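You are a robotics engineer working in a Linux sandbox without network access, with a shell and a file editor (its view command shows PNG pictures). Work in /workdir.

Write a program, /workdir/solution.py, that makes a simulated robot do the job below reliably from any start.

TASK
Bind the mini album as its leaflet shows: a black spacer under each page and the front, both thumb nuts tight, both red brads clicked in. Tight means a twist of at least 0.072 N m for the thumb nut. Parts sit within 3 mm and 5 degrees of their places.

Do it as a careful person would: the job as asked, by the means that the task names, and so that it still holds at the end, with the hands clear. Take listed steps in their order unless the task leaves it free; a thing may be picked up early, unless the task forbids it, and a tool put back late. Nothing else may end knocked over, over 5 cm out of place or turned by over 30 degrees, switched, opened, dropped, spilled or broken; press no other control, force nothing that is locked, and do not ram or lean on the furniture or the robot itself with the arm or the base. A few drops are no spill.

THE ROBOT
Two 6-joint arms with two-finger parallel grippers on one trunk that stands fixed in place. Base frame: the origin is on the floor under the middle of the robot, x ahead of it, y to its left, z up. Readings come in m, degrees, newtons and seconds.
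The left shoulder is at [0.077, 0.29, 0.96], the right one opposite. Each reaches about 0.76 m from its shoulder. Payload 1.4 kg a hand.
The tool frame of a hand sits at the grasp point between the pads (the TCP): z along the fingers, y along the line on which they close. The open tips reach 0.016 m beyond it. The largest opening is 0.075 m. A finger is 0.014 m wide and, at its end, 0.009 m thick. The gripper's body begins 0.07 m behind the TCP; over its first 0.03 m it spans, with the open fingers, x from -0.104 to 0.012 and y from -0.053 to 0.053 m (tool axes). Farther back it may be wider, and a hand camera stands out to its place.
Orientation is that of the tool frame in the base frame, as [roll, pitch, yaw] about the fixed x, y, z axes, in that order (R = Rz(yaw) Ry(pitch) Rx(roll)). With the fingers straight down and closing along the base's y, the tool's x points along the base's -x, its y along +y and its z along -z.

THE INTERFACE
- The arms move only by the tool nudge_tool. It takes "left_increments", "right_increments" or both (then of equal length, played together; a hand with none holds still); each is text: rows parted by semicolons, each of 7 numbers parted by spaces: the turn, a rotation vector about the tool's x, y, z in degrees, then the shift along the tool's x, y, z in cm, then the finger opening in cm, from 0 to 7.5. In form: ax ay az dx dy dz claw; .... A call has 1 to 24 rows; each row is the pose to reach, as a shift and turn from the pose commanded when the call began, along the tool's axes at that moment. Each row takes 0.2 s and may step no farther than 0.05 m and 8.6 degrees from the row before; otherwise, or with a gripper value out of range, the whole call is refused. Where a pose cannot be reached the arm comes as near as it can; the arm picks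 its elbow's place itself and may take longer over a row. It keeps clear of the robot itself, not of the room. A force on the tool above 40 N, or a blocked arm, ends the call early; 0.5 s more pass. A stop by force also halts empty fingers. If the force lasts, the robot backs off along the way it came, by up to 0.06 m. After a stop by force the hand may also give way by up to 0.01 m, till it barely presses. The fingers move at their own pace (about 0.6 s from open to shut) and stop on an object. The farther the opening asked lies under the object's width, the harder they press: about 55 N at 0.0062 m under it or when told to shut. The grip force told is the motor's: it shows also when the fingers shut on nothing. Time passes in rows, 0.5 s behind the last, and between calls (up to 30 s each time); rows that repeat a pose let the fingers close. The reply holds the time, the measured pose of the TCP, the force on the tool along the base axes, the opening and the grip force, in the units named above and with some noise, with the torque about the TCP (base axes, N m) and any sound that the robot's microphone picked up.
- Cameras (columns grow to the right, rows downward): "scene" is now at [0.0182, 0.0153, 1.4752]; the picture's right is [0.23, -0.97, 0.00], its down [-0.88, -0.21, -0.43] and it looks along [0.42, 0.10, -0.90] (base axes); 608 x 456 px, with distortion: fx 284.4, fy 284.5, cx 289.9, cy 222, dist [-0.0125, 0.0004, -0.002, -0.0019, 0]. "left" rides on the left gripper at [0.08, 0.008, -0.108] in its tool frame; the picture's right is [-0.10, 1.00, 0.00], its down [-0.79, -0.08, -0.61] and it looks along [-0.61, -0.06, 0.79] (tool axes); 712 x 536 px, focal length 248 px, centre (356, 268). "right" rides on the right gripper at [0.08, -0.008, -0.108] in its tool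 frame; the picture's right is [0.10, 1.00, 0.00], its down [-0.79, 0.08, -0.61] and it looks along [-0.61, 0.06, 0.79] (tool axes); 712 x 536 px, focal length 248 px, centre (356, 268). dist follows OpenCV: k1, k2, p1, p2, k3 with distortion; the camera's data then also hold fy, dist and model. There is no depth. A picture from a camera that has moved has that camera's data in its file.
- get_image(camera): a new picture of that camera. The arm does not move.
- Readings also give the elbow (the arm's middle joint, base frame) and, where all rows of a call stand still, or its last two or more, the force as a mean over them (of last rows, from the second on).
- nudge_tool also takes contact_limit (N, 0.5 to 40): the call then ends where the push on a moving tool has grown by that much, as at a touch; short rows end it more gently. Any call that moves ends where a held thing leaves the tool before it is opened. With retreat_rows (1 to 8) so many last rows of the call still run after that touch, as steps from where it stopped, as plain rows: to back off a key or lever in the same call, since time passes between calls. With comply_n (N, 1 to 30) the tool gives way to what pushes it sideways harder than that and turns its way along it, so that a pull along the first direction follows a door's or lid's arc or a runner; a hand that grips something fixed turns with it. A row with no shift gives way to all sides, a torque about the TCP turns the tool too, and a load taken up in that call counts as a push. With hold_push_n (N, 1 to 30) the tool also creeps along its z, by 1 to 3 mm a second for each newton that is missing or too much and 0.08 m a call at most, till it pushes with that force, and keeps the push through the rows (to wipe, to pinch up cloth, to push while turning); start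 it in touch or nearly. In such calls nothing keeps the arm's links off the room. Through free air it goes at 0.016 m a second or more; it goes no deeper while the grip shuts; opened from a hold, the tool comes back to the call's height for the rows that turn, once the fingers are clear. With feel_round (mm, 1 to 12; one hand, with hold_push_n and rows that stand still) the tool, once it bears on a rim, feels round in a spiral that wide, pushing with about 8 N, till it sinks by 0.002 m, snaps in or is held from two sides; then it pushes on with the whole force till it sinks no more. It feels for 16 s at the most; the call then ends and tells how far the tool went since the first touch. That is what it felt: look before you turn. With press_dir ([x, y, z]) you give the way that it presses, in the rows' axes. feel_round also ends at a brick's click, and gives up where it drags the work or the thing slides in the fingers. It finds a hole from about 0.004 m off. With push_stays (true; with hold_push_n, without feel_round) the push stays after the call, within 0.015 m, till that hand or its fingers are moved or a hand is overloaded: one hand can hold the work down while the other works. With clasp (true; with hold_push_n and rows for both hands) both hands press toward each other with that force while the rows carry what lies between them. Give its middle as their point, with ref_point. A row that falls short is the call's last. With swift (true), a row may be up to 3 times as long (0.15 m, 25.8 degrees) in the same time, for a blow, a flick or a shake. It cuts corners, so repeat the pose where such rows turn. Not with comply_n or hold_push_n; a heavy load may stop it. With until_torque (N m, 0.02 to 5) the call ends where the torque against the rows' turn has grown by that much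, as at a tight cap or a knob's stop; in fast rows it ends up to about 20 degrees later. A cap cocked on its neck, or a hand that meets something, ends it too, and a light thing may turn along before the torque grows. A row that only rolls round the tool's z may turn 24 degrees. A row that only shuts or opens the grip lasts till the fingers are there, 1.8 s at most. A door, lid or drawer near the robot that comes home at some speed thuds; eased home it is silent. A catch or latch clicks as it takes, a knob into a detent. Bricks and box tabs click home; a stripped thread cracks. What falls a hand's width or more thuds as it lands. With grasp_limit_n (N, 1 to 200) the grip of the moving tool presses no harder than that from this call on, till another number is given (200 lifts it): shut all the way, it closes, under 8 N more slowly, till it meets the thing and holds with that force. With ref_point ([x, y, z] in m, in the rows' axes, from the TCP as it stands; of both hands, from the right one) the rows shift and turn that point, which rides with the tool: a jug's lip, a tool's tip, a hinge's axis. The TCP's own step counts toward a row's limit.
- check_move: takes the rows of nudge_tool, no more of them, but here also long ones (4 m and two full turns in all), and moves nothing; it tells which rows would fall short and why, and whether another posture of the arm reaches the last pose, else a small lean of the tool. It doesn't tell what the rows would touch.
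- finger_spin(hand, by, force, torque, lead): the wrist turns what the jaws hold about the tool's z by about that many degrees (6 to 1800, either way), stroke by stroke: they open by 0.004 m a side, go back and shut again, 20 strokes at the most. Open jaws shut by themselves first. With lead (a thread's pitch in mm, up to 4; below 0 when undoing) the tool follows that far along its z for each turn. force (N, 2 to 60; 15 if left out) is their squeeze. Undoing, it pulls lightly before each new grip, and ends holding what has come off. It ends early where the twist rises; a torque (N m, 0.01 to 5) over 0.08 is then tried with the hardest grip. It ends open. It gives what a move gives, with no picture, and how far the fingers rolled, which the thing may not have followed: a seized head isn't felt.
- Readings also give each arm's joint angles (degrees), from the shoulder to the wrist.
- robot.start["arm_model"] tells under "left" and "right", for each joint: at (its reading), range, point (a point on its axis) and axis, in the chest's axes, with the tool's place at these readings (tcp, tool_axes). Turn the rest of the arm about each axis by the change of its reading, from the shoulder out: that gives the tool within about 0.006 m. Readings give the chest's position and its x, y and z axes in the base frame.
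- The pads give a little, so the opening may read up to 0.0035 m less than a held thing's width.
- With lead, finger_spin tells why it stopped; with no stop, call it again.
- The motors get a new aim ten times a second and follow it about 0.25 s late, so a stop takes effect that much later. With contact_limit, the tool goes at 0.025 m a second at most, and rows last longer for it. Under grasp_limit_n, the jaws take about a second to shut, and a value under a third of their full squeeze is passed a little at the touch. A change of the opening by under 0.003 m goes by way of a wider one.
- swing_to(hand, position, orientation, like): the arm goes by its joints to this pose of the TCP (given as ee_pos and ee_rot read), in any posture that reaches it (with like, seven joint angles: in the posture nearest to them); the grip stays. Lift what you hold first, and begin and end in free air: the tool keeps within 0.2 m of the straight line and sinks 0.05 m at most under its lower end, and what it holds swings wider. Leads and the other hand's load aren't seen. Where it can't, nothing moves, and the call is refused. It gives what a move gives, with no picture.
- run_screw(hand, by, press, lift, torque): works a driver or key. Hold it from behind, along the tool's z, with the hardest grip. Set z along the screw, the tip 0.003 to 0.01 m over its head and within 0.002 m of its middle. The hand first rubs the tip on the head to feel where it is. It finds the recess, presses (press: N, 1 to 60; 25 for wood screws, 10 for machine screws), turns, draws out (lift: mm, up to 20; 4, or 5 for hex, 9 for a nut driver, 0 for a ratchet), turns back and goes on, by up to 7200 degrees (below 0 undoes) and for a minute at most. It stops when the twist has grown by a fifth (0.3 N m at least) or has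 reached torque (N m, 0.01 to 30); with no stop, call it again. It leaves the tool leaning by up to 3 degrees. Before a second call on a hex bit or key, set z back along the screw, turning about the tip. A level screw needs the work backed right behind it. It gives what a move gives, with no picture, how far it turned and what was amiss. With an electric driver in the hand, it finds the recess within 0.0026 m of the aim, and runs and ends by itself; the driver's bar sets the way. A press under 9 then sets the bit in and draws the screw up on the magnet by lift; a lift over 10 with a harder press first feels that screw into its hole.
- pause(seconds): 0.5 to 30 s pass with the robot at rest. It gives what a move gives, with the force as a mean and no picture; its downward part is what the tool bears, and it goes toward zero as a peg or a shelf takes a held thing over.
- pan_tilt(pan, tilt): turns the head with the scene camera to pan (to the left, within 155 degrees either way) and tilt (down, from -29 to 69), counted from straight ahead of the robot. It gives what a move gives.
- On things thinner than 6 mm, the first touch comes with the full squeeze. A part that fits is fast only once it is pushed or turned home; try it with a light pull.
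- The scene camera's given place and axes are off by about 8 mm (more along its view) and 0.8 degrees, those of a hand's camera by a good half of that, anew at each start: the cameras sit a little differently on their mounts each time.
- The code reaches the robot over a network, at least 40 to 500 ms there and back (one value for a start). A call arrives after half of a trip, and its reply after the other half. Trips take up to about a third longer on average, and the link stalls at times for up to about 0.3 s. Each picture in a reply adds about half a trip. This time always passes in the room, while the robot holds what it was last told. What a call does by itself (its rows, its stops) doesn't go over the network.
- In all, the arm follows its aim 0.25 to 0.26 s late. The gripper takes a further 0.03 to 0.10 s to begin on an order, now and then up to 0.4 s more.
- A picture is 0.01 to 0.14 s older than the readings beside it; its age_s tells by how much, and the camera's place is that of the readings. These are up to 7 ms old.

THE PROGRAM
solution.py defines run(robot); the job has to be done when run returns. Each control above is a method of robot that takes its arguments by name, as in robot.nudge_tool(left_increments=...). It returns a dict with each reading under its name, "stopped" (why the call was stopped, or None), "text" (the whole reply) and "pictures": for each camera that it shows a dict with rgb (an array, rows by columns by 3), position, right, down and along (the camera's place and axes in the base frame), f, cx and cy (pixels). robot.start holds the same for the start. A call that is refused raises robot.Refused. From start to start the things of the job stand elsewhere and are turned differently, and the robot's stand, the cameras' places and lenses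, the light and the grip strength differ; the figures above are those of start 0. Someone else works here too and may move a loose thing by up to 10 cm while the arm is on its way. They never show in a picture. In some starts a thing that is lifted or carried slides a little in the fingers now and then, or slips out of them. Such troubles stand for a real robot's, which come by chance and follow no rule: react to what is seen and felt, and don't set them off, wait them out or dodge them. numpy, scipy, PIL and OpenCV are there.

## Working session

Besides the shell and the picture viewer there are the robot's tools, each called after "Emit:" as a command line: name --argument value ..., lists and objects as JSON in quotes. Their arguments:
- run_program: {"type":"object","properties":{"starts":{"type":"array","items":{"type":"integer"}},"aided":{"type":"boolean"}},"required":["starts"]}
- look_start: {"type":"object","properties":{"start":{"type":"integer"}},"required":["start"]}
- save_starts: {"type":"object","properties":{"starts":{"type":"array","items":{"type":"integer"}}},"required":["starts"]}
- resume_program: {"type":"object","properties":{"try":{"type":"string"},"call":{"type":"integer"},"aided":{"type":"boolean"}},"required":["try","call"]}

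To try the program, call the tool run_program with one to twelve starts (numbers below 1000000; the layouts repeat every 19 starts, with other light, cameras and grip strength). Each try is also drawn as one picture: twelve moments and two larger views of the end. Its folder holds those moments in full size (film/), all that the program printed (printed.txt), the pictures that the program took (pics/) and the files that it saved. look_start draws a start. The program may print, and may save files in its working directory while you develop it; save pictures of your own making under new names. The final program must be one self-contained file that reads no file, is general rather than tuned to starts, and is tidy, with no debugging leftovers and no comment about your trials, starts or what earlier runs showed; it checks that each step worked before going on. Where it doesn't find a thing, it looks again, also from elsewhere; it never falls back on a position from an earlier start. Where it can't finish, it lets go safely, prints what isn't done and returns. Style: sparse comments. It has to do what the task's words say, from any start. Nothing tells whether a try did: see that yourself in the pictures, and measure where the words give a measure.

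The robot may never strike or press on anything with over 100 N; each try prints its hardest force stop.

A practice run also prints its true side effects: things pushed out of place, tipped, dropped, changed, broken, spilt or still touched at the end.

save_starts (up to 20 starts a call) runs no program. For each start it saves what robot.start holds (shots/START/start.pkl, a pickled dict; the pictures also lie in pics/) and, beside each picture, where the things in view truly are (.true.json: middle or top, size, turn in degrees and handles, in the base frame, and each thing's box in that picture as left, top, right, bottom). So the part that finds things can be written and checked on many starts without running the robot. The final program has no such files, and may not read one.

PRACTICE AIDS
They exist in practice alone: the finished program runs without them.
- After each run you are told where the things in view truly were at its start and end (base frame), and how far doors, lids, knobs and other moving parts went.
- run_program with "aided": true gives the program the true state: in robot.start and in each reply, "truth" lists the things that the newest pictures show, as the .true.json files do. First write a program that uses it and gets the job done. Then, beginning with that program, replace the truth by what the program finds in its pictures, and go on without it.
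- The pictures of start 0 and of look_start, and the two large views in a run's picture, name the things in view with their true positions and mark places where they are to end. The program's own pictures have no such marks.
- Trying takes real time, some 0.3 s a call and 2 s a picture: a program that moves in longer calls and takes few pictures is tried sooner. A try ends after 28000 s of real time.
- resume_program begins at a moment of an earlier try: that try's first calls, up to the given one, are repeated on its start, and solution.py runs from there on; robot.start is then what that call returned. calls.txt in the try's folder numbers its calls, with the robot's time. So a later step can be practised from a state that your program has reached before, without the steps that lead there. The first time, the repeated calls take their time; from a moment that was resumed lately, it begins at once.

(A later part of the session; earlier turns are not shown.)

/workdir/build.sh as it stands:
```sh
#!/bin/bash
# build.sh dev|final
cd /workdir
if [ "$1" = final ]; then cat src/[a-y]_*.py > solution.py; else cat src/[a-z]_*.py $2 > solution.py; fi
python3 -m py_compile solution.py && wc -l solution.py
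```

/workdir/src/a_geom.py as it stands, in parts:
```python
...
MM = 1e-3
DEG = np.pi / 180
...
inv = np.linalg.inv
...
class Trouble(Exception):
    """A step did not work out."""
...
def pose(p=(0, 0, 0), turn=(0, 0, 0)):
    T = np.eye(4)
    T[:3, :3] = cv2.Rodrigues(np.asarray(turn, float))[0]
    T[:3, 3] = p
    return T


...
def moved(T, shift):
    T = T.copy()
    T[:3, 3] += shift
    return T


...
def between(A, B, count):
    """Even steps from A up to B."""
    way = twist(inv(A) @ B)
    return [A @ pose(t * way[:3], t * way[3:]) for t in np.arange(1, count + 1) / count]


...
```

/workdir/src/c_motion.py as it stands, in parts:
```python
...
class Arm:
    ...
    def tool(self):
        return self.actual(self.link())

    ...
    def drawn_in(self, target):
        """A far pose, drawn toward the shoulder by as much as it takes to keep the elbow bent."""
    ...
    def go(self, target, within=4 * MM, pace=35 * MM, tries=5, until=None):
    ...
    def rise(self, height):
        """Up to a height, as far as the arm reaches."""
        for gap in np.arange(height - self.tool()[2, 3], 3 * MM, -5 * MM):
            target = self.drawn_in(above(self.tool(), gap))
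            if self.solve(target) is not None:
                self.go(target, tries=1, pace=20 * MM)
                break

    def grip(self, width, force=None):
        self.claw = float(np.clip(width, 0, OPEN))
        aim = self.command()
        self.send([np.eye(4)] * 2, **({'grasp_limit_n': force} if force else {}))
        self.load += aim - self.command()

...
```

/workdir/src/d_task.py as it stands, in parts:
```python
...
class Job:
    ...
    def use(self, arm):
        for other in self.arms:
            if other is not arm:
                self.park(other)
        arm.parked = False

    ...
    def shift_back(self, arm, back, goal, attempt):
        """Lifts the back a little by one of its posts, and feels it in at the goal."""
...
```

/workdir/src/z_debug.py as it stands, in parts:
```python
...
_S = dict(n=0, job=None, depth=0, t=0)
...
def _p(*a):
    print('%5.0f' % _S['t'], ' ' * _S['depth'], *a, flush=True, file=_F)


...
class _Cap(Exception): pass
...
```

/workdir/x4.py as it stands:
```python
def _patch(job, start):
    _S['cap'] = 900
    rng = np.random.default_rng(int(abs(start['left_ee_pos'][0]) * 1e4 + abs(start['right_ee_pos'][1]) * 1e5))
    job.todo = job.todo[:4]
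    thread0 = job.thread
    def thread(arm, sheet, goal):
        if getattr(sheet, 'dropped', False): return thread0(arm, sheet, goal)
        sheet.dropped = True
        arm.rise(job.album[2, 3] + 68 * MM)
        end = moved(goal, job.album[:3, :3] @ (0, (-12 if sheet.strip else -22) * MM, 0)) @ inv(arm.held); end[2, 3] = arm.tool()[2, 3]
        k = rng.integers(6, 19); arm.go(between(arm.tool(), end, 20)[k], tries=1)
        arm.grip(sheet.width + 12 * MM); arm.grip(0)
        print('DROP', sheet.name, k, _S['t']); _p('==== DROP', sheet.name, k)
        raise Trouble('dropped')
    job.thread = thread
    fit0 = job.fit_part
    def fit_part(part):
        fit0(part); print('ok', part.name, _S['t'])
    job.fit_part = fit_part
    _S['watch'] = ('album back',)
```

```bash
cd /workdir; cat src/e_knobs.py
```

```text
    # ------------------------------------------------------------ nuts and brads

    def look_past(self, arm, knob):
        """A view that shows a knob on the album, with the arm's errors checked against the album."""
        view = arm.look(self.table)
        hidden = view.hidden.copy()
        view.hide(knob.shapes, knob.T, 5)
        self.sight_album(arm, view)
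        view.hidden = hidden
        return view

    def sight_knob(self, arm, knob, radius=0.0):
        """Refines a knob's place by one more view; a view tells its direction well and its distance poorly."""
        on_album = apart(knob.T, self.album) < 60 * MM
        view = self.look_past(arm, knob) if on_album else arm.look(self.table)
        if not on_album:
            view.hide(self.album_model(), self.album)
        if knob.name == 'brad' and radius and not on_album:
            tries = ((25, 12, 0), (25, 12, -10), (25, 12, 10), (120, 90, 0))
            block = self.recognise(view, block_model(len(self.left('brad'))), self.block, tries)
            if block is None:
                return False
            self.set_block(block, 2 * MM)
        elif radius:
            knob.T, _ = lock_on(view, knob.shapes, knob.T, sideways(radius))
        if on_album:
            guess, share = lock_on(view, knob.shapes, knob.T, sideways(6 * MM))
            found = fit(view, knob.shapes, guess, spread(2, .1, .3, .1), (3, 3, 2, 1.5))
        else:
            found, share = gauge(view, knob.shapes, knob.T)
        if found.score < .5 or share < .35:
            return False
        ray = found.T[:3, 3] + (0, 0, 6 * MM) - view.camera[:3, 3]
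        noise = np.outer(ray, ray) * (.018 if found.score > .8 else .04) ** 2 + np.eye(3) * (.3 * MM) ** 2
        doubt = knob.doubt + np.diag([1, 1, 0] if on_album else [.4, .4, .4]) ** 2 * MM ** 2
        gain = doubt @ inv(doubt + noise)
        knob.T, knob.doubt = moved(knob.T, gain @ (found.T - knob.T)[:3, 3]), doubt - gain @ doubt
        return True

    def take_knob(self, arm, knob, grip):
        self.use(arm)
        arm.claw = knob.opening
        knob.put(knob.T, 10 * MM, (.1 if knob.upright else 5) * MM)
        for height, radius in ((45, 28), (18, 0), (7, 0))[knob.upright:]:
            self.travel(arm, above(knob.T @ grip, height * MM))
            before = knob.T
            if not self.sight_knob(arm, knob, radius * MM):
                self.lose(knob)
                return False
            if apart(before, knob.T) > 30 * MM or arm.ease(knob.T @ grip, knob.opening) < 0:
                return False
        self.reach(arm, knob.T @ grip, 1.2 * MM, MM, MM)
        self.sight_knob(arm, knob)
        if not knob.upright:
            ray = (arm.tool() @ arm.mount - knob.T)[:3, 3]
            knob.T = moved(knob.T, (0, 6, -4, 10)[knob.misses % 4] * MM * ray / norm(ray))
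        if arm.miss(knob.T @ grip) > 1.6 * MM:
            self.reach(arm, knob.T @ grip, 1.2 * MM, MM, MM)
        got = self.seize(arm, knob, knob.T @ grip)
        knob.misses += not got
        return got

    def tow(self, arm, brad, other):
        """Draws the block nearer by the brad in the fingers, if the other one stands too far out."""
        inward = arm.inward(other.T)
        hand = other.T @ grip_pose(3 * MM, arm.bearing(other.T), 50 * DEG, other.clear)
        for shift in np.arange(0, 45, 5) * MM:
            if min(arm.ease(moved(hand, shift * inward + (0, 0, h)), other.opening) for h in (0, 55 * MM)) > 3:
                break
        if shift > 10 * MM:
            before = arm.tool()
            arm.play([before] * 4 + between(before, moved(before, shift * inward), 16), np.r_[1, 2, np.full(18, 3)])
            arm.relax()
            way = (arm.tool() - before)[:3, 3] * (1, 1, 0)
            self.block, brad.T, other.T = (moved(T, way) for T in (self.block, brad.T, other.T))

    def fetch(self, knob, place):
        """Picks a knob up so that it can be set on a place; gives the arm and the knob's pose there."""
        way = self.plan(knob, knob.T, [level(place[:3, 3], turn * DEG) for turn in (0, 30, -30)])
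        if way is None:
            way = self.plan(knob, moved(knob.T, (-20 * MM, 0, 0)), [level(place[:3, 3], 0)])
        if way is None:
            self.lose(knob)
            raise Trouble('the %s lies out of reach' % knob.name)
        _, arm, grip, goal = way
        try:
            if not self.take_knob(arm, knob, grip):
                return None
        except Trouble:
            if arm.held is None:
                self.lose(knob)
            raise
        if knob.name == 'brad' and len(self.left('brad')) > 1:
            other = self.left('brad')[1]
            self.tow(arm, knob, other)
            if apart(self.block @ pose((-BLOCK_X * MM, 0, 0)), other.T) > BLOCK_X * MM:
                self.block = self.block @ HALF_TURN
        self.lift(arm)
        return arm, goal

    def offset(self, arm, goal):
        return (arm.tool() @ arm.held - goal)[:3, 3]

    def enter(self, arm, knob, goal, rim, swing):
        """Feels a knob onto its post or into its hole; it is in when it lies clearly lower than when set beside."""
        beside = moved(goal, -5.5 * MM * np.sign(knob.place[0]) * self.album[:3, 0])
        self.travel(arm, above(beside, rim + 10 * MM) @ inv(arm.held))
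        self.check(arm, knob)
        arm.go(above(beside, rim + 3 * MM) @ inv(arm.held), tries=1)
        arm.clicked = False
        arm.press(above(beside, rim) @ inv(arm.held), 2.6)
        self.check(arm, knob)
        ahead = (arm.tool() @ (-1, 0, 1, 0))[:3] * (1, 1, 0)
        top, sunk, trim = arm.read[2, 3], 0.0, np.zeros(3)
        for attempt, aside in enumerate((0, 0, 1.5, -1.5, 0, 3, -3, 1.5, 0, -1.5, 4.5, -4.5)):
            aside = (aside + 1.2 * (not knob.upright)) * MM * ahead / norm(ahead)
            contact = moved(goal @ inv(arm.held), trim + aside)
            contact[2, 3] = arm.tool()[2, 3] + sunk
            self.feel(arm, contact, attempt, swing, 2.4)
            for least in (.8 * MM, 1.5 * MM, np.inf):
                self.check(arm, knob)
                off = self.offset(arm, goal) * (1, 1, 0)
                top = max(top, arm.read[2, 3])
                sunk = top - arm.read[2, 3]
                if arm.clicked or sunk > 2.1 * MM and norm(off) < 5 * MM:
                    return True
                if sunk < least:
                    break
                self.feel(arm, above(arm.tool(), -.5 * MM), attempt, .4 * swing, 3.5, False)
            trim = np.clip(trim - .5 * (off - aside), -4 * MM, 4 * MM)
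        arm.go(above(arm.tool(), 10 * MM), tries=1, pace=8 * MM)
        return False

    def set_in(self, arm, knob, goal, rim, swing):
        if not any(self.enter(arm, knob, goal, rim, swing) for _ in range(3)):
            raise Trouble('the %s does not find its way in' % knob.name)

    def start_nut(self, nut):
        """Sets a nut on its post with the fingers upright; gives the arm, which still holds it."""
        label = self.album @ pose((.4 * nut.place[0], -7 * MM, self.height))
        nut.upright = bool(apart(nut.T, label) < 25 * MM)
        got = self.fetch(nut, label)
        if not got:
            return None
        arm, goal = got
        if not nut.upright or arm.width > nut.width - .4 * MM:
            self.travel(arm, above(goal, 12 * MM) @ inv(arm.held))
            self.check(arm, nut)
            arm.go(above(goal, 3 * MM) @ inv(arm.held), 1.5 * MM)
            self.check(arm, nut)
            arm.press(goal @ inv(arm.held), 1, 6)
            nut.put(level(np.r_[(arm.tool() @ arm.held)[:2, 3], label[2, 3]], 0), 2 * MM, .1 * MM)
            self.let_go(arm, nut)
            return None
        seat = self.album @ self.seat(nut)
        heading = yaw_of(inv(arm.held)) + np.pi
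        goal = level(seat[:3, 3], arm.bearing(seat) + REACH - heading)
        self.set_in(arm, nut, goal, self.album[2, 3] + POST * MM - seat[2, 3], 2 * MM)
        return arm

    def post(self, arm, seat, heading):
        """A nut's seat, turned to a heading that counts from the arm's bearing."""
        return level(seat[:3, 3], arm.bearing(seat) + heading)

    def heading(self, arm, seat):
        return wrap(yaw_of(arm.tool()) + np.pi - arm.bearing(seat))

    def turn(self, arm, nut, seat, angle, rows, trim, force=1.3):
        """Turns the nut in the fingers clockwise, bearing down on it; tells by how much the wrist stays behind."""
        begin = self.heading(arm, seat)
        grip = inv(self.post(arm, seat, begin)) @ arm.tool()
        angle = min(angle, begin + REACH)
        speeds = np.r_[0, .4, .8, np.ones(rows - 5), .6, .2]
        path = [moved(self.post(arm, seat, begin - t * angle) @ grip, t * trim) for t in np.cumsum(speeds) / speeds.sum()]
        try:
            arm.play(path, force, swift=True)
        finally:
            nut.turned += begin - self.heading(arm, seat)
        trim[:2] += .6 * (arm.tool() - path[-1])[:2, 3].clip(-3 * MM, 3 * MM)
        trim[:2] = trim[:2].clip(-4 * MM, 4 * MM)
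        return self.heading(arm, seat) - begin + angle

    def tighten(self, arm, nut, seat):
        """A stroke in short steps with a firm grip; True as soon as the nut withstands the wrist."""
        arm.grip(0, 42)
        tight = False
        while not tight and self.heading(arm, seat) > 8 * DEG - REACH:
            behind = self.turn(arm, nut, seat, 18 * DEG, 7, np.zeros(3), 4)
            torque = arm.reply[arm.side + '_wrist_torque'][2]
            tight = torque > TIGHT - .015 and torque + behind * STIFFNESS[5] > 2 * TIGHT
        arm.play([arm.tool()] * 4, 1.3)
        return tight

    def turn_back(self, arm, nut, seat, trim):
        """Rolls the open fingers back round the nut, and tells how high it stands."""
        begin = self.heading(arm, seat)
        speeds = np.r_[.3, np.ones(10), .5, .15]
        heights = np.r_[np.full(10, 8), 7, 6, 5.5] * MM
        arm.play([moved(self.post(arm, seat, begin + t * (REACH - begin)) @ grip_pose(0, 0, 0, h), t * trim)
                  for t, h in zip(np.cumsum(speeds) / speeds.sum(), heights)], swift=True)
        height = self.knob_height(arm, nut, seat)
        target = self.post(arm, seat, REACH) @ grip_pose(0, 0, 0, 5.5 * MM)
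        off = (arm.tool() - target)[:3, 3]
        trim -= .3 * off.clip(-3 * MM, 3 * MM)
        if norm(off[:2]) > 2 * MM or abs(off[2]) > 2.5 * MM:
            self.reach(arm, target, 2 * MM, 2.5 * MM, 2.5 * MM)
        return height

    def knob_height(self, arm, knob, seat):
        """How far a knob at its place stands over the front; None if it is not there."""
        view = self.look_past(arm, knob)
        guess, share = lock_on(view, knob.shapes, seat, upward(-2 * MM, 11 * MM))
        found = fit(view, knob.shapes, guess, spread(.15, 1, .3, .1), (3, 2, 1.5))
        if share < .6:
            return None
        knob.T = above(seat, found.T[2, 3] - seat[2, 3])
        return knob.T[2, 3] - seat[2, 3]

    def screw_on(self, nut):
        seat = self.album @ self.seat(nut)
        forth, back = np.zeros((2, 3))
        if nut.arm is None:
            arm = nut.arm = self.start_nut(nut)
            if not arm:
                return False
            nut.T, nut.turned = above(seat, self.offset(arm, seat)[2]), 0.0
            arm.held = None
            self.turn(arm, nut, seat, 2 * REACH, 22, forth)
        else:
            arm = nut.arm
            self.use(arm)
            self.travel(arm, self.post(arm, seat, REACH) @ grip_pose(0, 0, 0, 25 * MM))
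            self.knob_height(arm, nut, seat)
        for _ in range(18):
            arm.grip(nut.opening)
            if self.turn_back(arm, nut, seat, back) is None:
                nut.arm = None
                self.lose(nut)
                raise Trouble('the nut is not on its post')
            if nut.turned < THREAD - 2 * REACH - 30 * DEG:
                arm.grip(0, 14)
                self.turn(arm, nut, seat, 2 * REACH, 20, forth)
            elif self.tighten(arm, nut, seat):
                self.let_go(arm, nut)
                height = self.knob_height(arm, nut, seat)
                return nut.turned > THREAD - 90 * DEG or height is not None and height < 2.5 * MM
        raise Trouble('the nut does not get tight')

    def push_home(self, arm, brad, seat):
        """Presses on a brad that stands in its hole, with the shut fingertips."""
        top = self.post(arm, seat, 0) @ grip_pose(0, 0, 0, BRAD_HEIGHT * MM)
        self.use(arm)
        arm.grip(0, 10)
        self.travel(arm, above(top, 18 * MM))
        if self.knob_height(arm, brad, seat) is None:
            brad.arm = None
            self.lose(brad)
            raise Trouble('the brad is not in its hole')
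        self.reach(arm, above(top, 6 * MM), 1.5 * MM, 2 * MM, 2 * MM)
        for force in (5, 9):
            if not arm.clicked:
                arm.press(top, force)
        arm.relax()
        arm.go(above(top, 18 * MM), tries=1, pace=12 * MM)
        height = self.knob_height(arm, brad, seat)
        return arm.clicked or height is not None and height < 2 * MM

    def click_in(self, brad):
        seat = self.album @ self.seat(brad)
        if brad.arm is None:
            got = self.fetch(brad, seat)
            if not got:
                return False
            arm, goal = got
            self.set_in(arm, brad, goal, PIN * MM, 2.5 * MM)
            brad.arm = arm
            brad.put(seat, .3 * MM, 2 * MM)
            for force in (3, 5.5):
                if not arm.clicked:
                    arm.press(goal @ inv(arm.held), force)
            self.let_go(arm, brad)
        return brad.arm.clicked or self.push_home(brad.arm, brad, seat)

    # ------------------------------------------------------------ the whole

    def recover(self, part):
        """Puts back what is still in the fingers, and lifts the hands clear."""
        for arm in self.arms:
            if arm.held is not None and abs(arm.width - part.width) > 5 * MM:
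                part.T, part.fell, arm.held = None, (arm.tool() @ arm.held)[:2, 3], None
            elif arm.held is not None and apart(part.T, self.album @ self.seat(part)) < 5 * MM:
                self.let_go(arm, part)
            elif arm.held is not None:
                arm.rise(self.album[2, 3] + 68 * MM)
                self.lay_down(arm, part, part.T)
            elif not arm.parked:
                arm.grip(max(part.opening, 20 * MM))
            if not arm.parked:
                arm.rise(self.album[2, 3] + 80 * MM)

    def fit_part(self, part):
        step = dict(nut=self.screw_on, brad=self.click_in).get(part.name, self.bind)
        troubled = False
        for _ in range(24):
            try:
                if troubled:
                    self.recover(part)
                    troubled = False
                if part.T is None:
                    self.find(part)
                if part.T is None:
                    continue
                if self.shaken and part.fell is None and apart(part.T, self.album) > .1 and not self.capped():
                    self.true_up()
                if step(part):
                    return
            except Trouble as trouble:
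                print(trouble)
                troubled = self.shaken = True
        raise Trouble('the %s is not fitted' % part.name)

    def work(self):
        self.find_album()
        for arm in reversed(self.arms):
            for _ in range(3):
                try:
                    if not arm.calibrated:
                        self.calibrate(arm)
                except Trouble as trouble:
                    print(trouble)
            if not arm.calibrated:
                raise Trouble('the %s camera does not make out the album' % arm.side)
        while self.todo:
            part = self.todo[0]
            self.fit_part(part)
            part.seat = self.seat(part)
            self.height += part.thickness if isinstance(part, Sheet) else 0
            self.done.append(self.todo.pop(0))

    def withdraw(self):
        """Puts down what is still held, and takes the hands away."""
        for arm, attempt in product(self.arms, range(4)):
            try:
                if self.todo and self.album is not None and not arm.parked and attempt < 2:
                    self.recover(self.todo[0])
                if arm.held is not None:
                    arm.press(arm.tool(), 2)
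                    self.let_go(arm, self.todo[0])
                self.park(arm)
            except Trouble as trouble:
                print(trouble)


def run(robot):
    job = Job(robot)
    try:
        job.work()
    except Trouble as trouble:
        print(trouble)
    job.withdraw()
    print('Not done: ' + ', '.join(part.name for part in job.todo) if job.todo else 'The album is bound.')
```

```bash
cd /workdir; cat src/c_motion.py; cat src/z_debug.py
```

```text
# ---------------------------------------------------------------- the arms

JOINTS = [0, 1, 3, 4, 5, 6]
OPEN = .075
FRICTION = np.array([.17, .5, .24, .15, .24, .27]) * DEG     # how far each joint trails its aim
CREEP = np.array([.2, .19, .3, .3, .28, .35]) * DEG         # the travel over which that builds up
STIFFNESS = np.array([80, 80, 80, 10, 10, 10])              # N m per radian
BENT = 26 * DEG                                             # with a straighter elbow the arm strays
PLAY = .14 * DEG                                            # how far the first link trails its motor
PLATE_EDGE, PLATE_TOP = .171, -.105                         # the mounting plate, in the chest's frame
CAMERA_BOX = np.array(box(62, 98, -26, 26, -126, -90)) * MM
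# Errors of an arm's readings: joint zeros, sag, place of the base, seat of the gripper, and a passing rest.
PASSING = spread(.8, .8, .35, .2)
ERRORS = np.r_[[2 * DEG] * 9, [12 * MM] * 3, spread(1.5, 1.5, .6, .6), PASSING]


def slack_after(slack, change):
    """The joints' friction (-1 to 1) after a further turn."""
    way = np.sign(change)
    return way + (slack - way) * np.exp(-abs(change) / CREEP)


def motors_for(goal, link, motor):
    """The motors' angles that bring the links to `goal`, in spite of the first joint's play."""
    turn = goal[0] - link[0]
    return np.r_[goal[0] + PLAY * np.sign(turn) if abs(turn) > .035 * DEG else motor[0], goal[1:]]


@lru_cache(maxsize=None)
def hand_points(width):
    """Points all over the hand and its camera, in the tool frame."""
    half = width / 2 / MM + 29
    solids = [s.points for s in gripper_model(width)] + [CAMERA_BOX, np.array(box(-72, 0, -half, half, -60, -29)) * MM]
    return np.vstack([(t * p[:, None] + (1 - t) * p).reshape(-1, 3) for p in solids for t in (.17, .33, .5)])


class Arm:
    """One arm with its camera. It learns its own errors, so that poses here are true ones."""

    def __init__(self, robot, side):
        self.robot, self.side = robot, side
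        start = robot.start
        model = start['arm_model'][side]
        self.chest = pose(start['chest position'], Rotation.from_matrix(np.array(start['chest axes']).T).as_rotvec())
        axes = np.array(model['axis'], float)[JOINTS] @ self.chest[:3, :3].T
        self.axes = axes / norm(axes, axis=1)[:, None]
        self.points = apply(self.chest, np.array(model['point'])[JOINTS])
        self.screws = np.zeros((6, 4, 4))
        self.screws[:, :3, :3] = np.cross(np.eye(3), self.axes[:, None])
        self.screws[:, :3, 3] = np.cross(self.points, self.axes)
        self.zero = np.radians(model['at'])[JOINTS]
        self.low, self.high = np.radians(model['range'])[JOINTS].T
        self.home = self.chest @ pose(model['tcp'], Rotation.from_matrix(np.array(model['tool_axes']).T).as_rotvec())
        self.errors, self.doubt = np.zeros(len(ERRORS)), np.diag(ERRORS ** 2)
        self.q, self.read = self.zero, self.home
        self.slack, self.lag, self.load = np.zeros(6), 0.0, np.zeros(6)
        self.claw = OPEN
        self.calibrated = self.parked = self.clicked = False
        self.held = self.grey = None
        self.sense(start)
        self.mount = inv(self.read) @ camera_of(start['pictures'][side])

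    def chain(self, q):
        """The tool's pose at joint angles q, and its Jacobian."""
        angles = (q - self.zero)[:, None, None]
        frames = np.eye(4) + np.sin(angles) * self.screws + (1 - np.cos(angles)) * self.screws @ self.screws
        for k in range(1, 6):
            frames[k] = frames[k - 1] @ frames[k]
        T = frames[5] @ self.home
        axes = (frames[:, :3, :3] @ self.axes[..., None])[..., 0].T
        arms = T[:3, 3:] - (frames[:, :3, :3] @ self.points[..., None])[..., 0].T - frames[:, :3, 3].T
        return T, np.vstack([axes[[1, 2, 0]] * arms[[2, 0, 1]] - axes[[2, 0, 1]] * arms[[1, 2, 0]], axes])

    def nominal(self, q):
        return self.chain(q)[0]

    def actual(self, q, errors=None):
        e = self.errors if errors is None else errors
        q = q + e[:6]
        q[1:4] += e[6:9] * self.chain(q)[1][2, 1:4]
        T = self.nominal(q) @ pose(e[12:15], e[15:18])
        T[:3, :3] = pose(turn=e[21:24])[:3, :3] @ T[:3, :3]
        return moved(T, e[9:12] + e[18:21])

    def link(self):
        return self.q - np.eye(6)[0] * PLAY * self.lag

    def tool(self):
        return self.actual(self.link())

    def solve(self, target, seed=None, model=None):
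        """Joint angles for a pose of the tool, or None if it is out of reach."""
        model = model or self.actual
        q = self.guess(target) if seed is None else seed
        for _ in range(16):
            T = model(q)
            miss = np.r_[target[:3, 3] - T[:3, 3], turn_of(target @ T.T)]
            if norm(miss) < 3e-5:
                return q
            J = self.chain(q)[1]
            step = np.linalg.solve(J.T @ J + 1e-6 * np.eye(6), J.T @ miss)
            q = np.clip(q + step * min(1, .5 / abs(step).max()), self.low, self.high)
        return None

    def bearing(self, T):
        return np.arctan2(*(T[1::-1, 3] - self.points[0, 1::-1]))

    def guess(self, target):
        def bearings(T):
            return self.bearing(T), wrap(np.arctan2(-T[0, 1], T[1, 1]) - self.bearing(T))

        q = np.array([0, 45, 85, 45, 90, 0]) * DEG
        change = np.subtract(bearings(target), bearings(self.nominal(q)))
        q[[0, 5]] += wrap(change) * np.sign(self.axes[[0, 5], 2])
        return np.clip(q, self.low, self.high)

    def ease(self, target, width=OPEN):
        """How far (in degrees) a pose keeps from the joints' limits; negative if it cannot be taken."""
        q = self.solve(target)
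        if q is None:
            return -1.0
        for T in (moved(target, -self.errors[9:12]), self.nominal(q)):
            x, _, z = apply(inv(self.chest) @ T, hand_points(width)).T
            if np.maximum(x - PLATE_EDGE, z - PLATE_TOP).min() < 8 * MM:
                return -1.0
        room = np.minimum(q - self.low, self.high - q) / DEG
        return min(room.min(), 2 * (q[2] - BENT) / DEG)

    def inward(self, T):
        return -np.array([np.cos(self.bearing(T)), np.sin(self.bearing(T)), 0])

    def drawn_in(self, target):
        """A far pose, drawn toward the shoulder by as much as it takes to keep the elbow bent."""
        far = norm((target[:3, 3] - self.points[0])[:2]) > .35
        for shift in np.arange(0, 60 * far, 4) * MM:
            T = moved(target, shift * self.inward(target))
            q = self.solve(T)
            if q is not None and q[2] > BENT:
                return T
        return target

    def sense(self, reply):
        turn = Rotation.from_euler('xyz', reply[self.side + '_ee_rot'], degrees=True).as_rotvec()
        read = pose(reply[self.side + '_ee_pos'], turn)
        q = np.radians(reply[self.side + '_joint angles'])[JOINTS]
        finer = self.solve(read, q, self.nominal)
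        q = q if finer is None or abs(finer - q).max() > .5 * DEG else finer
        way = twist(inv(self.read) @ read)
        self.forget(np.exp(-norm(way[:3]) / .08 - norm(way[3:]) / .5))
        self.lag = np.clip(self.lag + (q[0] - self.q[0]) / PLAY, -1, 1)
        self.slack = slack_after(self.slack, q - self.q)
        self.q, self.read, self.reply = q, read, reply
        self.width = reply[self.side + '_gripper_width']
        for word in re.findall('snap|click|pop', ' '.join(re.findall('heard:.*', reply['text']))):
            self.clicked = word != 'pop'

    def forget(self, keep):
        fade = np.r_[np.ones(18), np.full(6, keep)]
        fresh = np.r_[np.full(6, (.05 * DEG) ** 2 * (1 - keep)), np.zeros(12), PASSING ** 2 * (1.03 - keep ** 2)]
        self.errors = self.errors * fade
        self.doubt = self.doubt * np.outer(fade, fade) + np.diag(fresh)

    def send(self, rows, **options):
        """Plays poses given in the tool's frame."""
        text = ';'.join(' '.join('%.4f' % v for v in (*turn_of(T) / DEG, *T[:3, 3] * 100, self.claw * 100)) for T in rows)
        try:
            self.sense(self.robot.nudge_tool(**{self.side + '_increments': text}, **options))
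        except self.robot.Refused as refusal:
            raise Trouble('a move was refused: %s' % refusal)
        if self.reply['stopped']:
            self.load = np.zeros(6)
            raise Trouble('the %s arm was stopped: %s' % (self.side, self.reply['stopped']))

    def command(self):
        """The joints' present aim, from which the next rows count; under load it lies beyond what the tool touches."""
        return self.q + self.slack * FRICTION + self.load

    def bearing_down(self, q, force):
        """How far the joints' aim has to lie beyond q for a downward push."""
        return -force * self.chain(q)[1][2] / STIFFNESS

    def step(self, goal, pace):
        """One call toward the link angles `goal`, on a straight line, making up for friction and play."""
        change = goal - self.link()
        goal = motors_for(goal, self.link(), self.q)
        begin = self.command()
        aim = goal + slack_after(self.slack, goal - self.q) * FRICTION
        if norm(self.chain(self.q)[1][:3] @ change) < 2 * MM:
            aim -= .2 * (aim - begin + self.load)
        first, last = self.nominal(begin), self.nominal(aim)
        way = [self.nominal(begin + t * (aim - begin)) for t in np.linspace(0, 1, 9)]
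        angle = max(norm(turn_of(inv(a) @ b)) for a, b in zip(way, way[1:])) * 8
        count = int(np.ceil(max(norm((last - first)[:3, 3]) / pace, angle / (7 * DEG), 1e-3)))
        speeds = np.r_[.5, np.ones(count - 1), .35, .15] if count > 1 or norm((last - first)[:3, 3]) > 3 * MM else np.ones(1)
        rows = []
        for t in (np.cumsum(speeds) / speeds.sum())[:24]:
            T = self.nominal(begin + t * (aim - begin))
            T[:3, 3] = first[:3, 3] + t * (last - first)[:3, 3]
            rows.append(inv(first) @ T)
        self.load = np.zeros(6)
        self.send(rows)

    def miss(self, target):
        off = twist(inv(target) @ self.tool())
        return max(norm(off[:3]), norm(off[3:]) * .05)

    def angles(self, target, seed=None):
        goal = self.solve(target, seed)
        if goal is None:
            raise Trouble('a pose is out of reach')
        return goal

    def go(self, target, within=4 * MM, pace=35 * MM, tries=5, until=None):
        goal, short = self.angles(target), np.zeros(6)
        for _ in range(tries):
            self.step(goal, pace)
            push = self.reply[self.side + '_wrist_force'][2]
            if push > 5.5:
                self.load = self.bearing_down(self.q, push)
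            if push > 5.5 or (until() if until else self.miss(target) < within):
                break
            if 'out of reach' in self.reply['text'] and self.miss(target) > max(within, 6 * MM):
                raise Trouble('the %s arm falls short of a pose' % self.side)
            before, short = short, goal - self.link()
            first, second = (self.chain(self.q)[1][:3] @ np.c_[before, short]).T
            if norm(first) < 30 * MM and first @ second > (4 * MM) ** 2:
                self.load = before + short
                break

    def play(self, path, forces=0.0, **options):
        """Follows poses, one a row, bearing down with the given forces."""
        first = self.nominal(self.command())
        link, motor, slack = self.link(), self.q, self.slack
        rows = []
        for k, (target, force) in enumerate(zip(path, np.broadcast_to(forces, len(path))), 1):
            link, before = self.angles(target, link), link
            motor, before = motors_for(link, before, motor), motor
            slack = slack_after(slack, motor - before)
            aim = motor + slack * FRICTION + self.bearing_down(motor, force) + max(1 - k / 3, 0) * self.load
            rows.append(inv(first) @ self.nominal(aim))
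        self.send(rows, **options)
        self.load = aim - self.q - self.slack * FRICTION

    def press(self, target, force, rows=8):
        self.play(between(self.tool(), target, rows), np.linspace(0, force, rows))

    def feel(self, contact, sway, force, phase, ease_off):
        """Sinks to the pose where what is held catches, and bears down more and more while it sways two ways."""
        start = 2.5 * MM * ease_off
        path = between(self.tool(), above(contact, start), 3)
        for k in range(1, 22):
            swing = np.sin(phase + 2 * np.pi * k / np.array([5, 14])) @ sway * min(1, k / 2, (21 - k) / 2)
            path.append(above(moved(contact, swing), start * max(1 - k / 6, 0)))
        self.play(path, force * np.clip((np.arange(24) - 8) / 14, 0 if ease_off else .25, 1))

    def relax(self):
        if norm(self.chain(self.q)[1][:3] @ self.load) > MM:
            self.step(self.link(), 8 * MM)

    def rise(self, height):
        """Up to a height, as far as the arm reaches."""
        for gap in np.arange(height - self.tool()[2, 3], 3 * MM, -5 * MM):
            target = self.drawn_in(above(self.tool(), gap))
            if self.solve(target) is not None:
                self.go(target, tries=1, pace=20 * MM)
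                break

    def grip(self, width, force=None):
        self.claw = float(np.clip(width, 0, OPEN))
        aim = self.command()
        self.send([np.eye(4)] * 2, **({'grasp_limit_n': force} if force else {}))
        self.load += aim - self.command()

    def look(self, table):
        tool = self.tool()
        view = View(self.robot.get_image(camera=self.side)['pictures'][self.side], tool @ self.mount)
        view.link = self.link()
        view.hide(gripper_model(self.width), tool)
        return view.balance(np.r_[tool[:2, 3], table], .15, self.grey)

    def learn(self, view, found, known):
        """A thing known to be at `known` was found elsewhere: that is the arm's own error (a Kalman step)."""
        relative = inv(view.camera) @ found.T
        noise = 5 * inv(found.info + np.diag(spread(50, 50, 30, 30) ** -2)) + np.diag(spread(.15, .25, .1, .05) ** 2)

        def offset(errors):
            return twist(inv(known) @ self.actual(view.link, errors) @ self.mount @ relative)

        errors = self.errors
        for again in range(3):
            here = offset(errors)
            H = np.stack([offset(errors + d) - here for d in np.eye(len(errors)) * 1e-5], 1) / 1e-5
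            news = here + H @ (self.errors - errors)
            surprise = news @ np.linalg.solve(H @ self.doubt @ H.T + noise, news)
            if surprise > 25 and not again:
                self.doubt[18:, 18:] += np.diag(PASSING ** 2) * surprise / 12
            gain = self.doubt @ H.T @ inv(H @ self.doubt @ H.T + noise)
            errors = self.errors - gain @ news
        self.errors, self.doubt = errors, self.doubt - gain @ H @ self.doubt
        view.camera = self.actual(view.link) @ self.mount

    def seat_camera(self, views):
        """Finds the camera's true seat on the hand from the open fingers, which stand out in the mean of the views."""
        mean = View(dict(views[0].picture, rgb=np.mean([v.raw for v in views], axis=0)), self.mount)
        fingers = placed(gripper_model(OPEN), inv(self.mount))
        starts = [self.mount @ pose(shift * MM) for shift in np.vstack([np.diag([7, 7, 12]), np.diag([-7, -7, -12])])]
        found = best_of(fit(mean, fingers, T, spread(5, 8, .4, .4), (14, 12, 10, 7, 5, 3, 2, 1.5)) for T in [self.mount] + starts)
        if found.score < .8:
            return False
        self.mount = self.mount @ inv(found.T) @ self.mount
        return True


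# ---- dev only
import pickle, traceback, time as _time
np.set_printoptions(suppress=True, linewidth=200, precision=2)
_U = spread(1, 1, 1, 1)
_S = dict(n=0, job=None, depth=0, t=0)
_LOG = []
_F = open('trace.txt', 'w')


def _p(*a):
    print('%5.0f' % _S['t'], ' ' * _S['depth'], *a, flush=True, file=_F)


def _draw(view, items, sc=2, pad=25):
    im = cv2.resize(np.clip(view.rgb[..., ::-1] * 125, 0, 255).astype('u1'), None, fx=sc, fy=sc, interpolation=cv2.INTER_CUBIC); U = []
    for shapes, C, hidden in items:
        keep = view.hidden; view.hidden = hidden
        for s, p, n in outline(view, shapes, C):
            if len(p) < 3: continue
            u = view.pixels(apply(C, p)); o, w = trace(view, s, u, n, 2); U.append(u)
            for a, b, c in zip(u, o, w): cv2.circle(im, tuple(np.round(((a + .5) * sc - .5) * 4).astype(int)), 3, (0, 255, 0) if c > .3 and abs(b) < 1 else (0, 0, 255), -1, cv2.LINE_AA, 2)
        view.hidden = keep
    return im


def _flush():
    v = _S.get('view')
    if v is not None and v.fits:
        items = [(s, C, h) for sc, s, C, h in v.fits.values()]
        im = _draw(v, items)
        cv2.imwrite('o%03d.jpg' % v.num, im if v.dist is not None else im[::-1, ::-1][230:, 200:-200], [1, 85])
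    _S['view'] = None


_init0 = View.__init__
def _init(self, picture, camera):
    _init0(self, picture, camera); _flush(); _S['n'] += 1; self.num = _S['n']; self.fits = {}; _S['view'] = self
View.__init__ = _init
_fit0 = fit
def fit(view, shapes, start, sigma, reaches=(5, 4, 3, 2, 1.5)):
    f = _fit0(view, shapes, start, sigma, reaches)
    k = (shapes[0].colour, len(shapes))
    if reaches[-1] <= 1.5:
        if f.score >= view.fits.get(k, (0,))[0]: view.fits[k] = (f.score, shapes, inv(view.camera) @ f.T, view.hidden.copy())
        _LOG.append(('fit', view.num, k, view.camera, start, f))
        if _S.get('quiet') != view.num or 1: _S.setdefault('fits', []).append((view.num, k[0], round(f.score, 2), f.seen, twist(inv(start) @ f.T) / _U))
    return f
_look0 = Arm.look
def _look(self, table):
    v = _look0(self, table)
    _LOG.append(('look', v.num, self.side, v.picture if _KEEP else None, v.camera, self.tool(), self.mount, self.width, self.q, self.lag, self.read, self.held, table, _S['t']))
    return v
Arm.look = _look
_KEEP = False


def _fits():
    F = _S.pop('fits', [])
    best = {}
    for f in F: best.setdefault(f[:2], []).append(f)
    for k, L in best.items():
        b = max(L, key=lambda f: f[2]); _p('  o%03d' % b[0], *b[1:], '(%d fits)' % len(L) if len(L) > 1 else '')


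def _wrap(cls, name, after=None, before=None, nest=True):
    if not hasattr(cls, name): return
    f0 = getattr(cls, name)
    def f(self, *a, **k):
        if before: _fits(); _p(name, before(self, *a, **k))
        _S['depth'] += nest
        try: r = f0(self, *a, **k)
        except Trouble as e:
            _fits(); _p(name, 'TROUBLE', e); raise
        finally: _S['depth'] -= nest
        if after: _fits(); _p(name, '->', after(self, r, *a, **k))
        return r
    setattr(cls, name, f)


def _xyz(T): return 'None' if T is None else '%s yaw %.1f lean %.1f' % (np.round(T[:3, 3] * 1000, 1), yaw_of(T) / DEG, lean_of(T) / DEG)
_sense0 = Arm.sense
def _sense(self, reply):
    _sense0(self, reply); _S['t'] = reply['t']
    _LOG.append(('sense', self.side, self.q, self.read, reply[self.side + '_wrist_force'], reply[self.side + '_wrist_torque'], self.width, reply['t']))
    txt = reply['text']
    for line in txt.split('\n'):
        if line.strip() and not line.startswith(('t:', 'left_', 'right_', 'chest', 'head pan', 'arm_model')) and 'stops so far' not in line and 'joints allow' not in line and _S['calls']: _p('TEXT', line[:600])
    if reply['stopped']: _p('STOPPED', reply['stopped'])
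Arm.sense = _sense
_step0 = Arm.step
def _step(self, goal, pace, **k):
    q0, s0 = self.link(), self.slack
    r = _step0(self, goal, pace, **k)
    _LOG.append(('step', self.side, q0, goal, self.link(), s0))
    _S['steps'] = _S.get('steps', 0) + 1
    return r
Arm.step = _step
def _goafter(self, r, target, *a, **k):
    T = self.tool(); n = _S.pop('steps', 0)
    return '%s x%d off %s %s F %s w %.1f' % (np.round(target[:3, 3] * 1000), n, (T - target)[:3, 3] * 1000, turn_of(T @ inv(target)) / DEG, self.reply[self.side + '_wrist_force'], self.width * 1000)
_wrap(Arm, 'go', _goafter, nest=False)
def _playafter(self, r, path, forces=0, **k):
    T = self.tool(); target = path[-1]; A = _S['job'].album[:3, :3].T
    _S['yaw'] = yaw_of(T)
    return '%s off %s %s F %s M %s w %.1f f %.1f %s' % (r, A @ (T - target)[:3, 3] * 1000, A @ turn_of(T @ inv(target)) / DEG, self.reply[self.side + '_wrist_force'], self.reply[self.side + '_wrist_torque'], self.width * 1000, np.max(forces), k.get('until_torque', ''))
_wrap(Arm, 'play', _playafter, nest=False)
_wrap(Arm, 'feel', None, lambda s, top, sway, *a: 'sway %s' % np.round(abs(sway @ _S['job'].album[:3, :2]).sum(0) * 1000, 1), nest=False)
_wrap(Job, 'knob_height', lambda s, r, arm, nut, seat: '%s hand %s head %.0f' % (r and round(r * 1000, 2), apply(inv(seat) @ arm.tool(), (0, 0, TIP * MM)) * 1000, s.heading(arm, seat) / DEG), nest=False)
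_wrap(Job, 'turn', lambda s, r, arm, nut, seat, a, *b, **k: '%.2f a %.0f sum %.0f head %.1f g %s' % (r / DEG, a / DEG, nut.turned / DEG, s.heading(arm, seat) / DEG, arm.reply[arm.side + '_grip_force']), nest=False)
_wrap(Job, 'seated', lambda s, r, arm, sheet, goal: '%s %s' % (r, twist(inv(goal) @ sheet.T) / _U), nest=False)
_wrap(Job, 'find', lambda s, r, k: _xyz(k.T), lambda s, k: k.name)
_wrap(Arm, 'grip', lambda s, r, *a, **k: 'w %.1f f %s' % (s.width * 1000, s.reply[s.side + '_grip_force']), nest=False)
_learn0 = Arm.learn
def _learn(self, view, found, known):
    rel = inv(view.camera) @ found.T; b = twist(inv(known) @ self.actual(view.link) @ self.mount @ rel) / _U
    _learn0(self, view, found, known); _fits()
    _p('learn', b, '->', twist(inv(known) @ view.camera @ rel) / _U)
Arm.learn = _learn
_wrap(Job, 'calibrate', lambda s, r, a: '%s J %s sag %s base %s tool %s' % (a.side, a.errors[:6] / DEG, a.errors[6:9] / DEG, a.errors[9:12] / MM, a.errors[12:18] / _U))
_wrap(Job, 'find_album', lambda s, r: _xyz(s.album) + '\n' + '\n'.join('      %s %s' % (h.name, _xyz(h.T)) for h in s.todo))
_wrap(Job, 'sight_knob', lambda s, r, arm, k, *a: '%s %s sd %s' % (r, _xyz(k.T), np.sqrt(np.diag(k.doubt)) * 1000), nest=False)
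_wrap(Job, 'sight_fellow', lambda s, r, a, b, k: _xyz(k.T))
_wrap(Job, 'tow', lambda s, r, a, b, k: _xyz(k.T))
_wrap(Job, 'scout', lambda s, r, k: _xyz(k.T))
_wrap(Job, 'recover', lambda s, r, k: _xyz(k.T), lambda s, k: k.name)
_wrap(Job, 'plan', lambda s, r, sheet, *a: r and '%s w%.0f cost %.0f %s grip %s tilt %.0f' % (sheet.name, sheet.width / MM, r[0], r[1].side, np.round(r[2][:3, 3] * 1000), np.degrees(np.arcsin(r[2][2, 0])) * -1), nest=False)
_wrap(Job, 'sight', lambda s, r, arm, sheet, *a: '%s %s' % (r, _xyz(sheet.T)), nest=False)
_wrap(Job, 'check', lambda s, r, arm, part: (s.hole_offsets(arm, part) / MM).ravel() if isinstance(part, Sheet) else '%s rz %.1f' % (s.album[:3, :3].T @ s.offset(arm, s.album @ s.seat(part)) / MM, arm.read[2, 3] / MM), nest=False)
_wrap(Job, 'enter', lambda s, r, *a: 'in' if r else 'NOT IN', lambda s, arm, k, *a: k.name)
_wrap(Job, 'push_home', lambda s, r, *a: r, lambda s, *a: '')
_wrap(Job, 'take', lambda s, r, *a: r)
_wrap(Job, 'drag', None, lambda s, k: '==== DRAG')
_wrap(Job, 'bring_home', None, lambda s, k: '==== HOME')
_wrap(Job, 'true_up', lambda s, r: '==== trued', lambda s: '==== TRUEUP')
_wrap(Job, 'find_back', lambda s, r, *a: '==== back %s' % (None if r is None else twist(inv(s.album) @ r) / _U))
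_wrap(Job, 'shift_back', None, lambda s, *a: '==== SHIFT')
_wrap(Job, 'gaps', lambda s, r, *a: r if r is None else r / MM, nest=False)
_wrap(Job, 'pat', None, lambda s, a, *r: r)
for _n in ('bind', 'screw_on', 'click_in'): _wrap(Job, _n, None, lambda s, part: '==== %s call %d' % (part.name, _S['calls']))
def _truth(things):
    A = inv(level((.377, -.026, .76), -45 * DEG)); out = []
    for t in things['things'] if isinstance(things, dict) else things:
        p = apply(A, t['centre']) * 1000
        if norm(p[:2]) < 70 and t['name'] in _S.get('watch', ('thumb nut', 'berry brad', 'album back', 'album front')):
            out.append('%s %s y%.0f t%.0f' % (t['name'].split()[1], np.round(p, 1), t['yaw'], t['tilt']))
    if out: _p('TRUE', ' | '.join(out))
_lock0 = lock_on
def lock_on(view, shapes, T, shifts):
    r = _lock0(view, shapes, T, shifts); _p('  lock', (r[0] - T)[:3, 3] * 1000, round(r[1], 2)); return r
class _Cap(Exception): pass
class _Proxy:
    def __init__(s, r): s.r = r; s.start = r.start; s.Refused = r.Refused
    def __getattr__(s, n):
        def f(**k):
            _S['calls'] += 1
            if _S['t'] > _S.get('cap', 1e9): raise _Cap('cap')
            r = getattr(s.r, n)(**k)
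            if n == 'get_image' and 'truth' in r: _truth(r['truth'])
            return r
        return f
_S['calls'] = 0
_run0 = run
_Job0 = Job.__init__
def _Job(self, robot):
    _Job0(self, robot); _S['job'] = self
    if '_patch' in globals(): _patch(self, robot.start)
Job.__init__ = _Job
def run(robot):
    try: _run0(_Proxy(robot))
    except _Cap: print('cap; left', len(_S['job'].todo))
    except Exception: _fits(); print(traceback.format_exc()[-400:]); _p(traceback.format_exc())
    _flush(); pickle.dump([tuple(tuple(x) if isinstance(x, Fit) else x for x in l) for l in _LOG], open('log.pkl', 'wb'))
```

```bash
cd /workdir; cat > x5.py <<'EOF'

def _patch(job, start):
    _S['cap'] = 2600
    rng = np.random.default_rng(int(abs(start['left_ee_pos'][0]) * 1e4 + abs(start['right_ee_pos'][1]) * 1e5))
    N = 6
    picks = set(rng.choice(N, 3, replace=False).tolist())
    shove = int(rng.integers(0, N))
    order = list(job.todo)
    thread0 = job.thread
    def thread(arm, sheet, goal):
        if getattr(sheet, 'dropped', False) or order.index(sheet) not in picks: return thread0(arm, sheet, goal)
        sheet.dropped = True
        arm.rise(job.album[2, 3] + 68 * MM)
        end = moved(goal, job.album[:3, :3] @ (0, (-12 if sheet.strip else -22) * MM, 0)) @ inv(arm.held); end[2, 3] = arm.tool()[2, 3]
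        k = rng.integers(5, 20); arm.go(arm.drawn_in(between(arm.tool(), end, 20)[k]), tries=1)
        arm.grip(sheet.width + 12 * MM); arm.grip(0)
        print('DROP', sheet.name, k, round(_S['t'])); _p('==== DROP', sheet.name, k)
        raise Trouble('dropped')
    job.thread = thread
    fit0 = job.fit_part
    def fit_part(part):
        if order.index(part) >= N: raise _Cap()
        if order.index(part) == shove:
            arm = job.arms[0]; job.use(arm)
            a = rng.uniform(0, 2 * np.pi); d = rng.uniform(4, 9) * MM
            _p('==== SHOVE', d / MM, a / DEG); print('SHOVE %.0f' % (d / MM))
            job.shift_back(arm, job.album, job.album @ pose((d * np.cos(a), d * np.sin(a), 2 * MM), (0, 0, rng.uniform(-4, 4) * DEG)), int(rng.integers(2)))
            job.shaken = True
        fit0(part); print('ok', part.name, round(_S['t']))
    job.fit_part = fit_part
    _S['watch'] = ('album back',)
EOF
./build.sh dev x5.py; python3 lint.py; cat dr.sh; cat tr.sh; cat ov.py
```

```text
2066 solution.py
unused globals ['_time']
unknown attrs {'score', 'seen'}
unused methods {'__getattr__'} unused attrs {'dropped'}
#!/bin/bash
# dr.sh RUN from to : compact drop-recovery trace
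sed 's/  */ /g; s/\[ /[/g; s/ \]/]/g' runs/$1/trace.txt | awk -v a=$2 -v b=$3 '$1+0<a||$1+0>b{next}
/TRUE/{t=$0; sub(/.*TRUE/,"",t); split(t,z,/[][ ]+/); if((z[3]-x)^2+(z[4]-y)^2>6){print; x=z[3]; y=z[4]}; next}
/ o[0-9]+ /{o=$2}
/ go ->/{g=$0; sub(/.*off /,"",g); sub(/\] .*F/,"] F",g); sub(/ w .*/,"",g)}
/grip ->/{if($0!~/f 0\.[0-9]$/ || $5<3) print $0, "|", g; next}
/====.*DROP|plan|find ->|seated|bind TROUBLE|take -> T/{print}
/sight ->/{print $0, o}' | cut -c1-125
#!/bin/bash
# tr.sh RUN from to [cols]
awk -v a=$2 -v b=$3 '$1+0>=a && $1+0<=b' /workdir/runs/$1/trace.txt | grep -v "learn\|walnut" | sed 's/  */ /g; s/\[ /[/g; s/ \]/]/g' | cut -c1-${4:-150}
# ov.py RUN n,n,n [x0 y0 x1 y1] [scale] [cols]
import sys,cv2,numpy as np
from mont import mont
a=sys.argv
d=a[1];ns=[int(x) for x in a[2].split(',')]
crop=tuple(int(x) for x in a[3:7]) if len(a)>6 else None
sc=float(a[7]) if len(a)>7 else .5;cols=int(a[8]) if len(a)>8 else 3
mont([f'runs/{d}/o{n:03d}.jpg' for n in ns],'v/a.png',cols,crop,sc,False)
print(cv2.imread('v/a.png').shape,cv2.imread(f'runs/{d}/o{ns[0]:03d}.jpg').shape)
```

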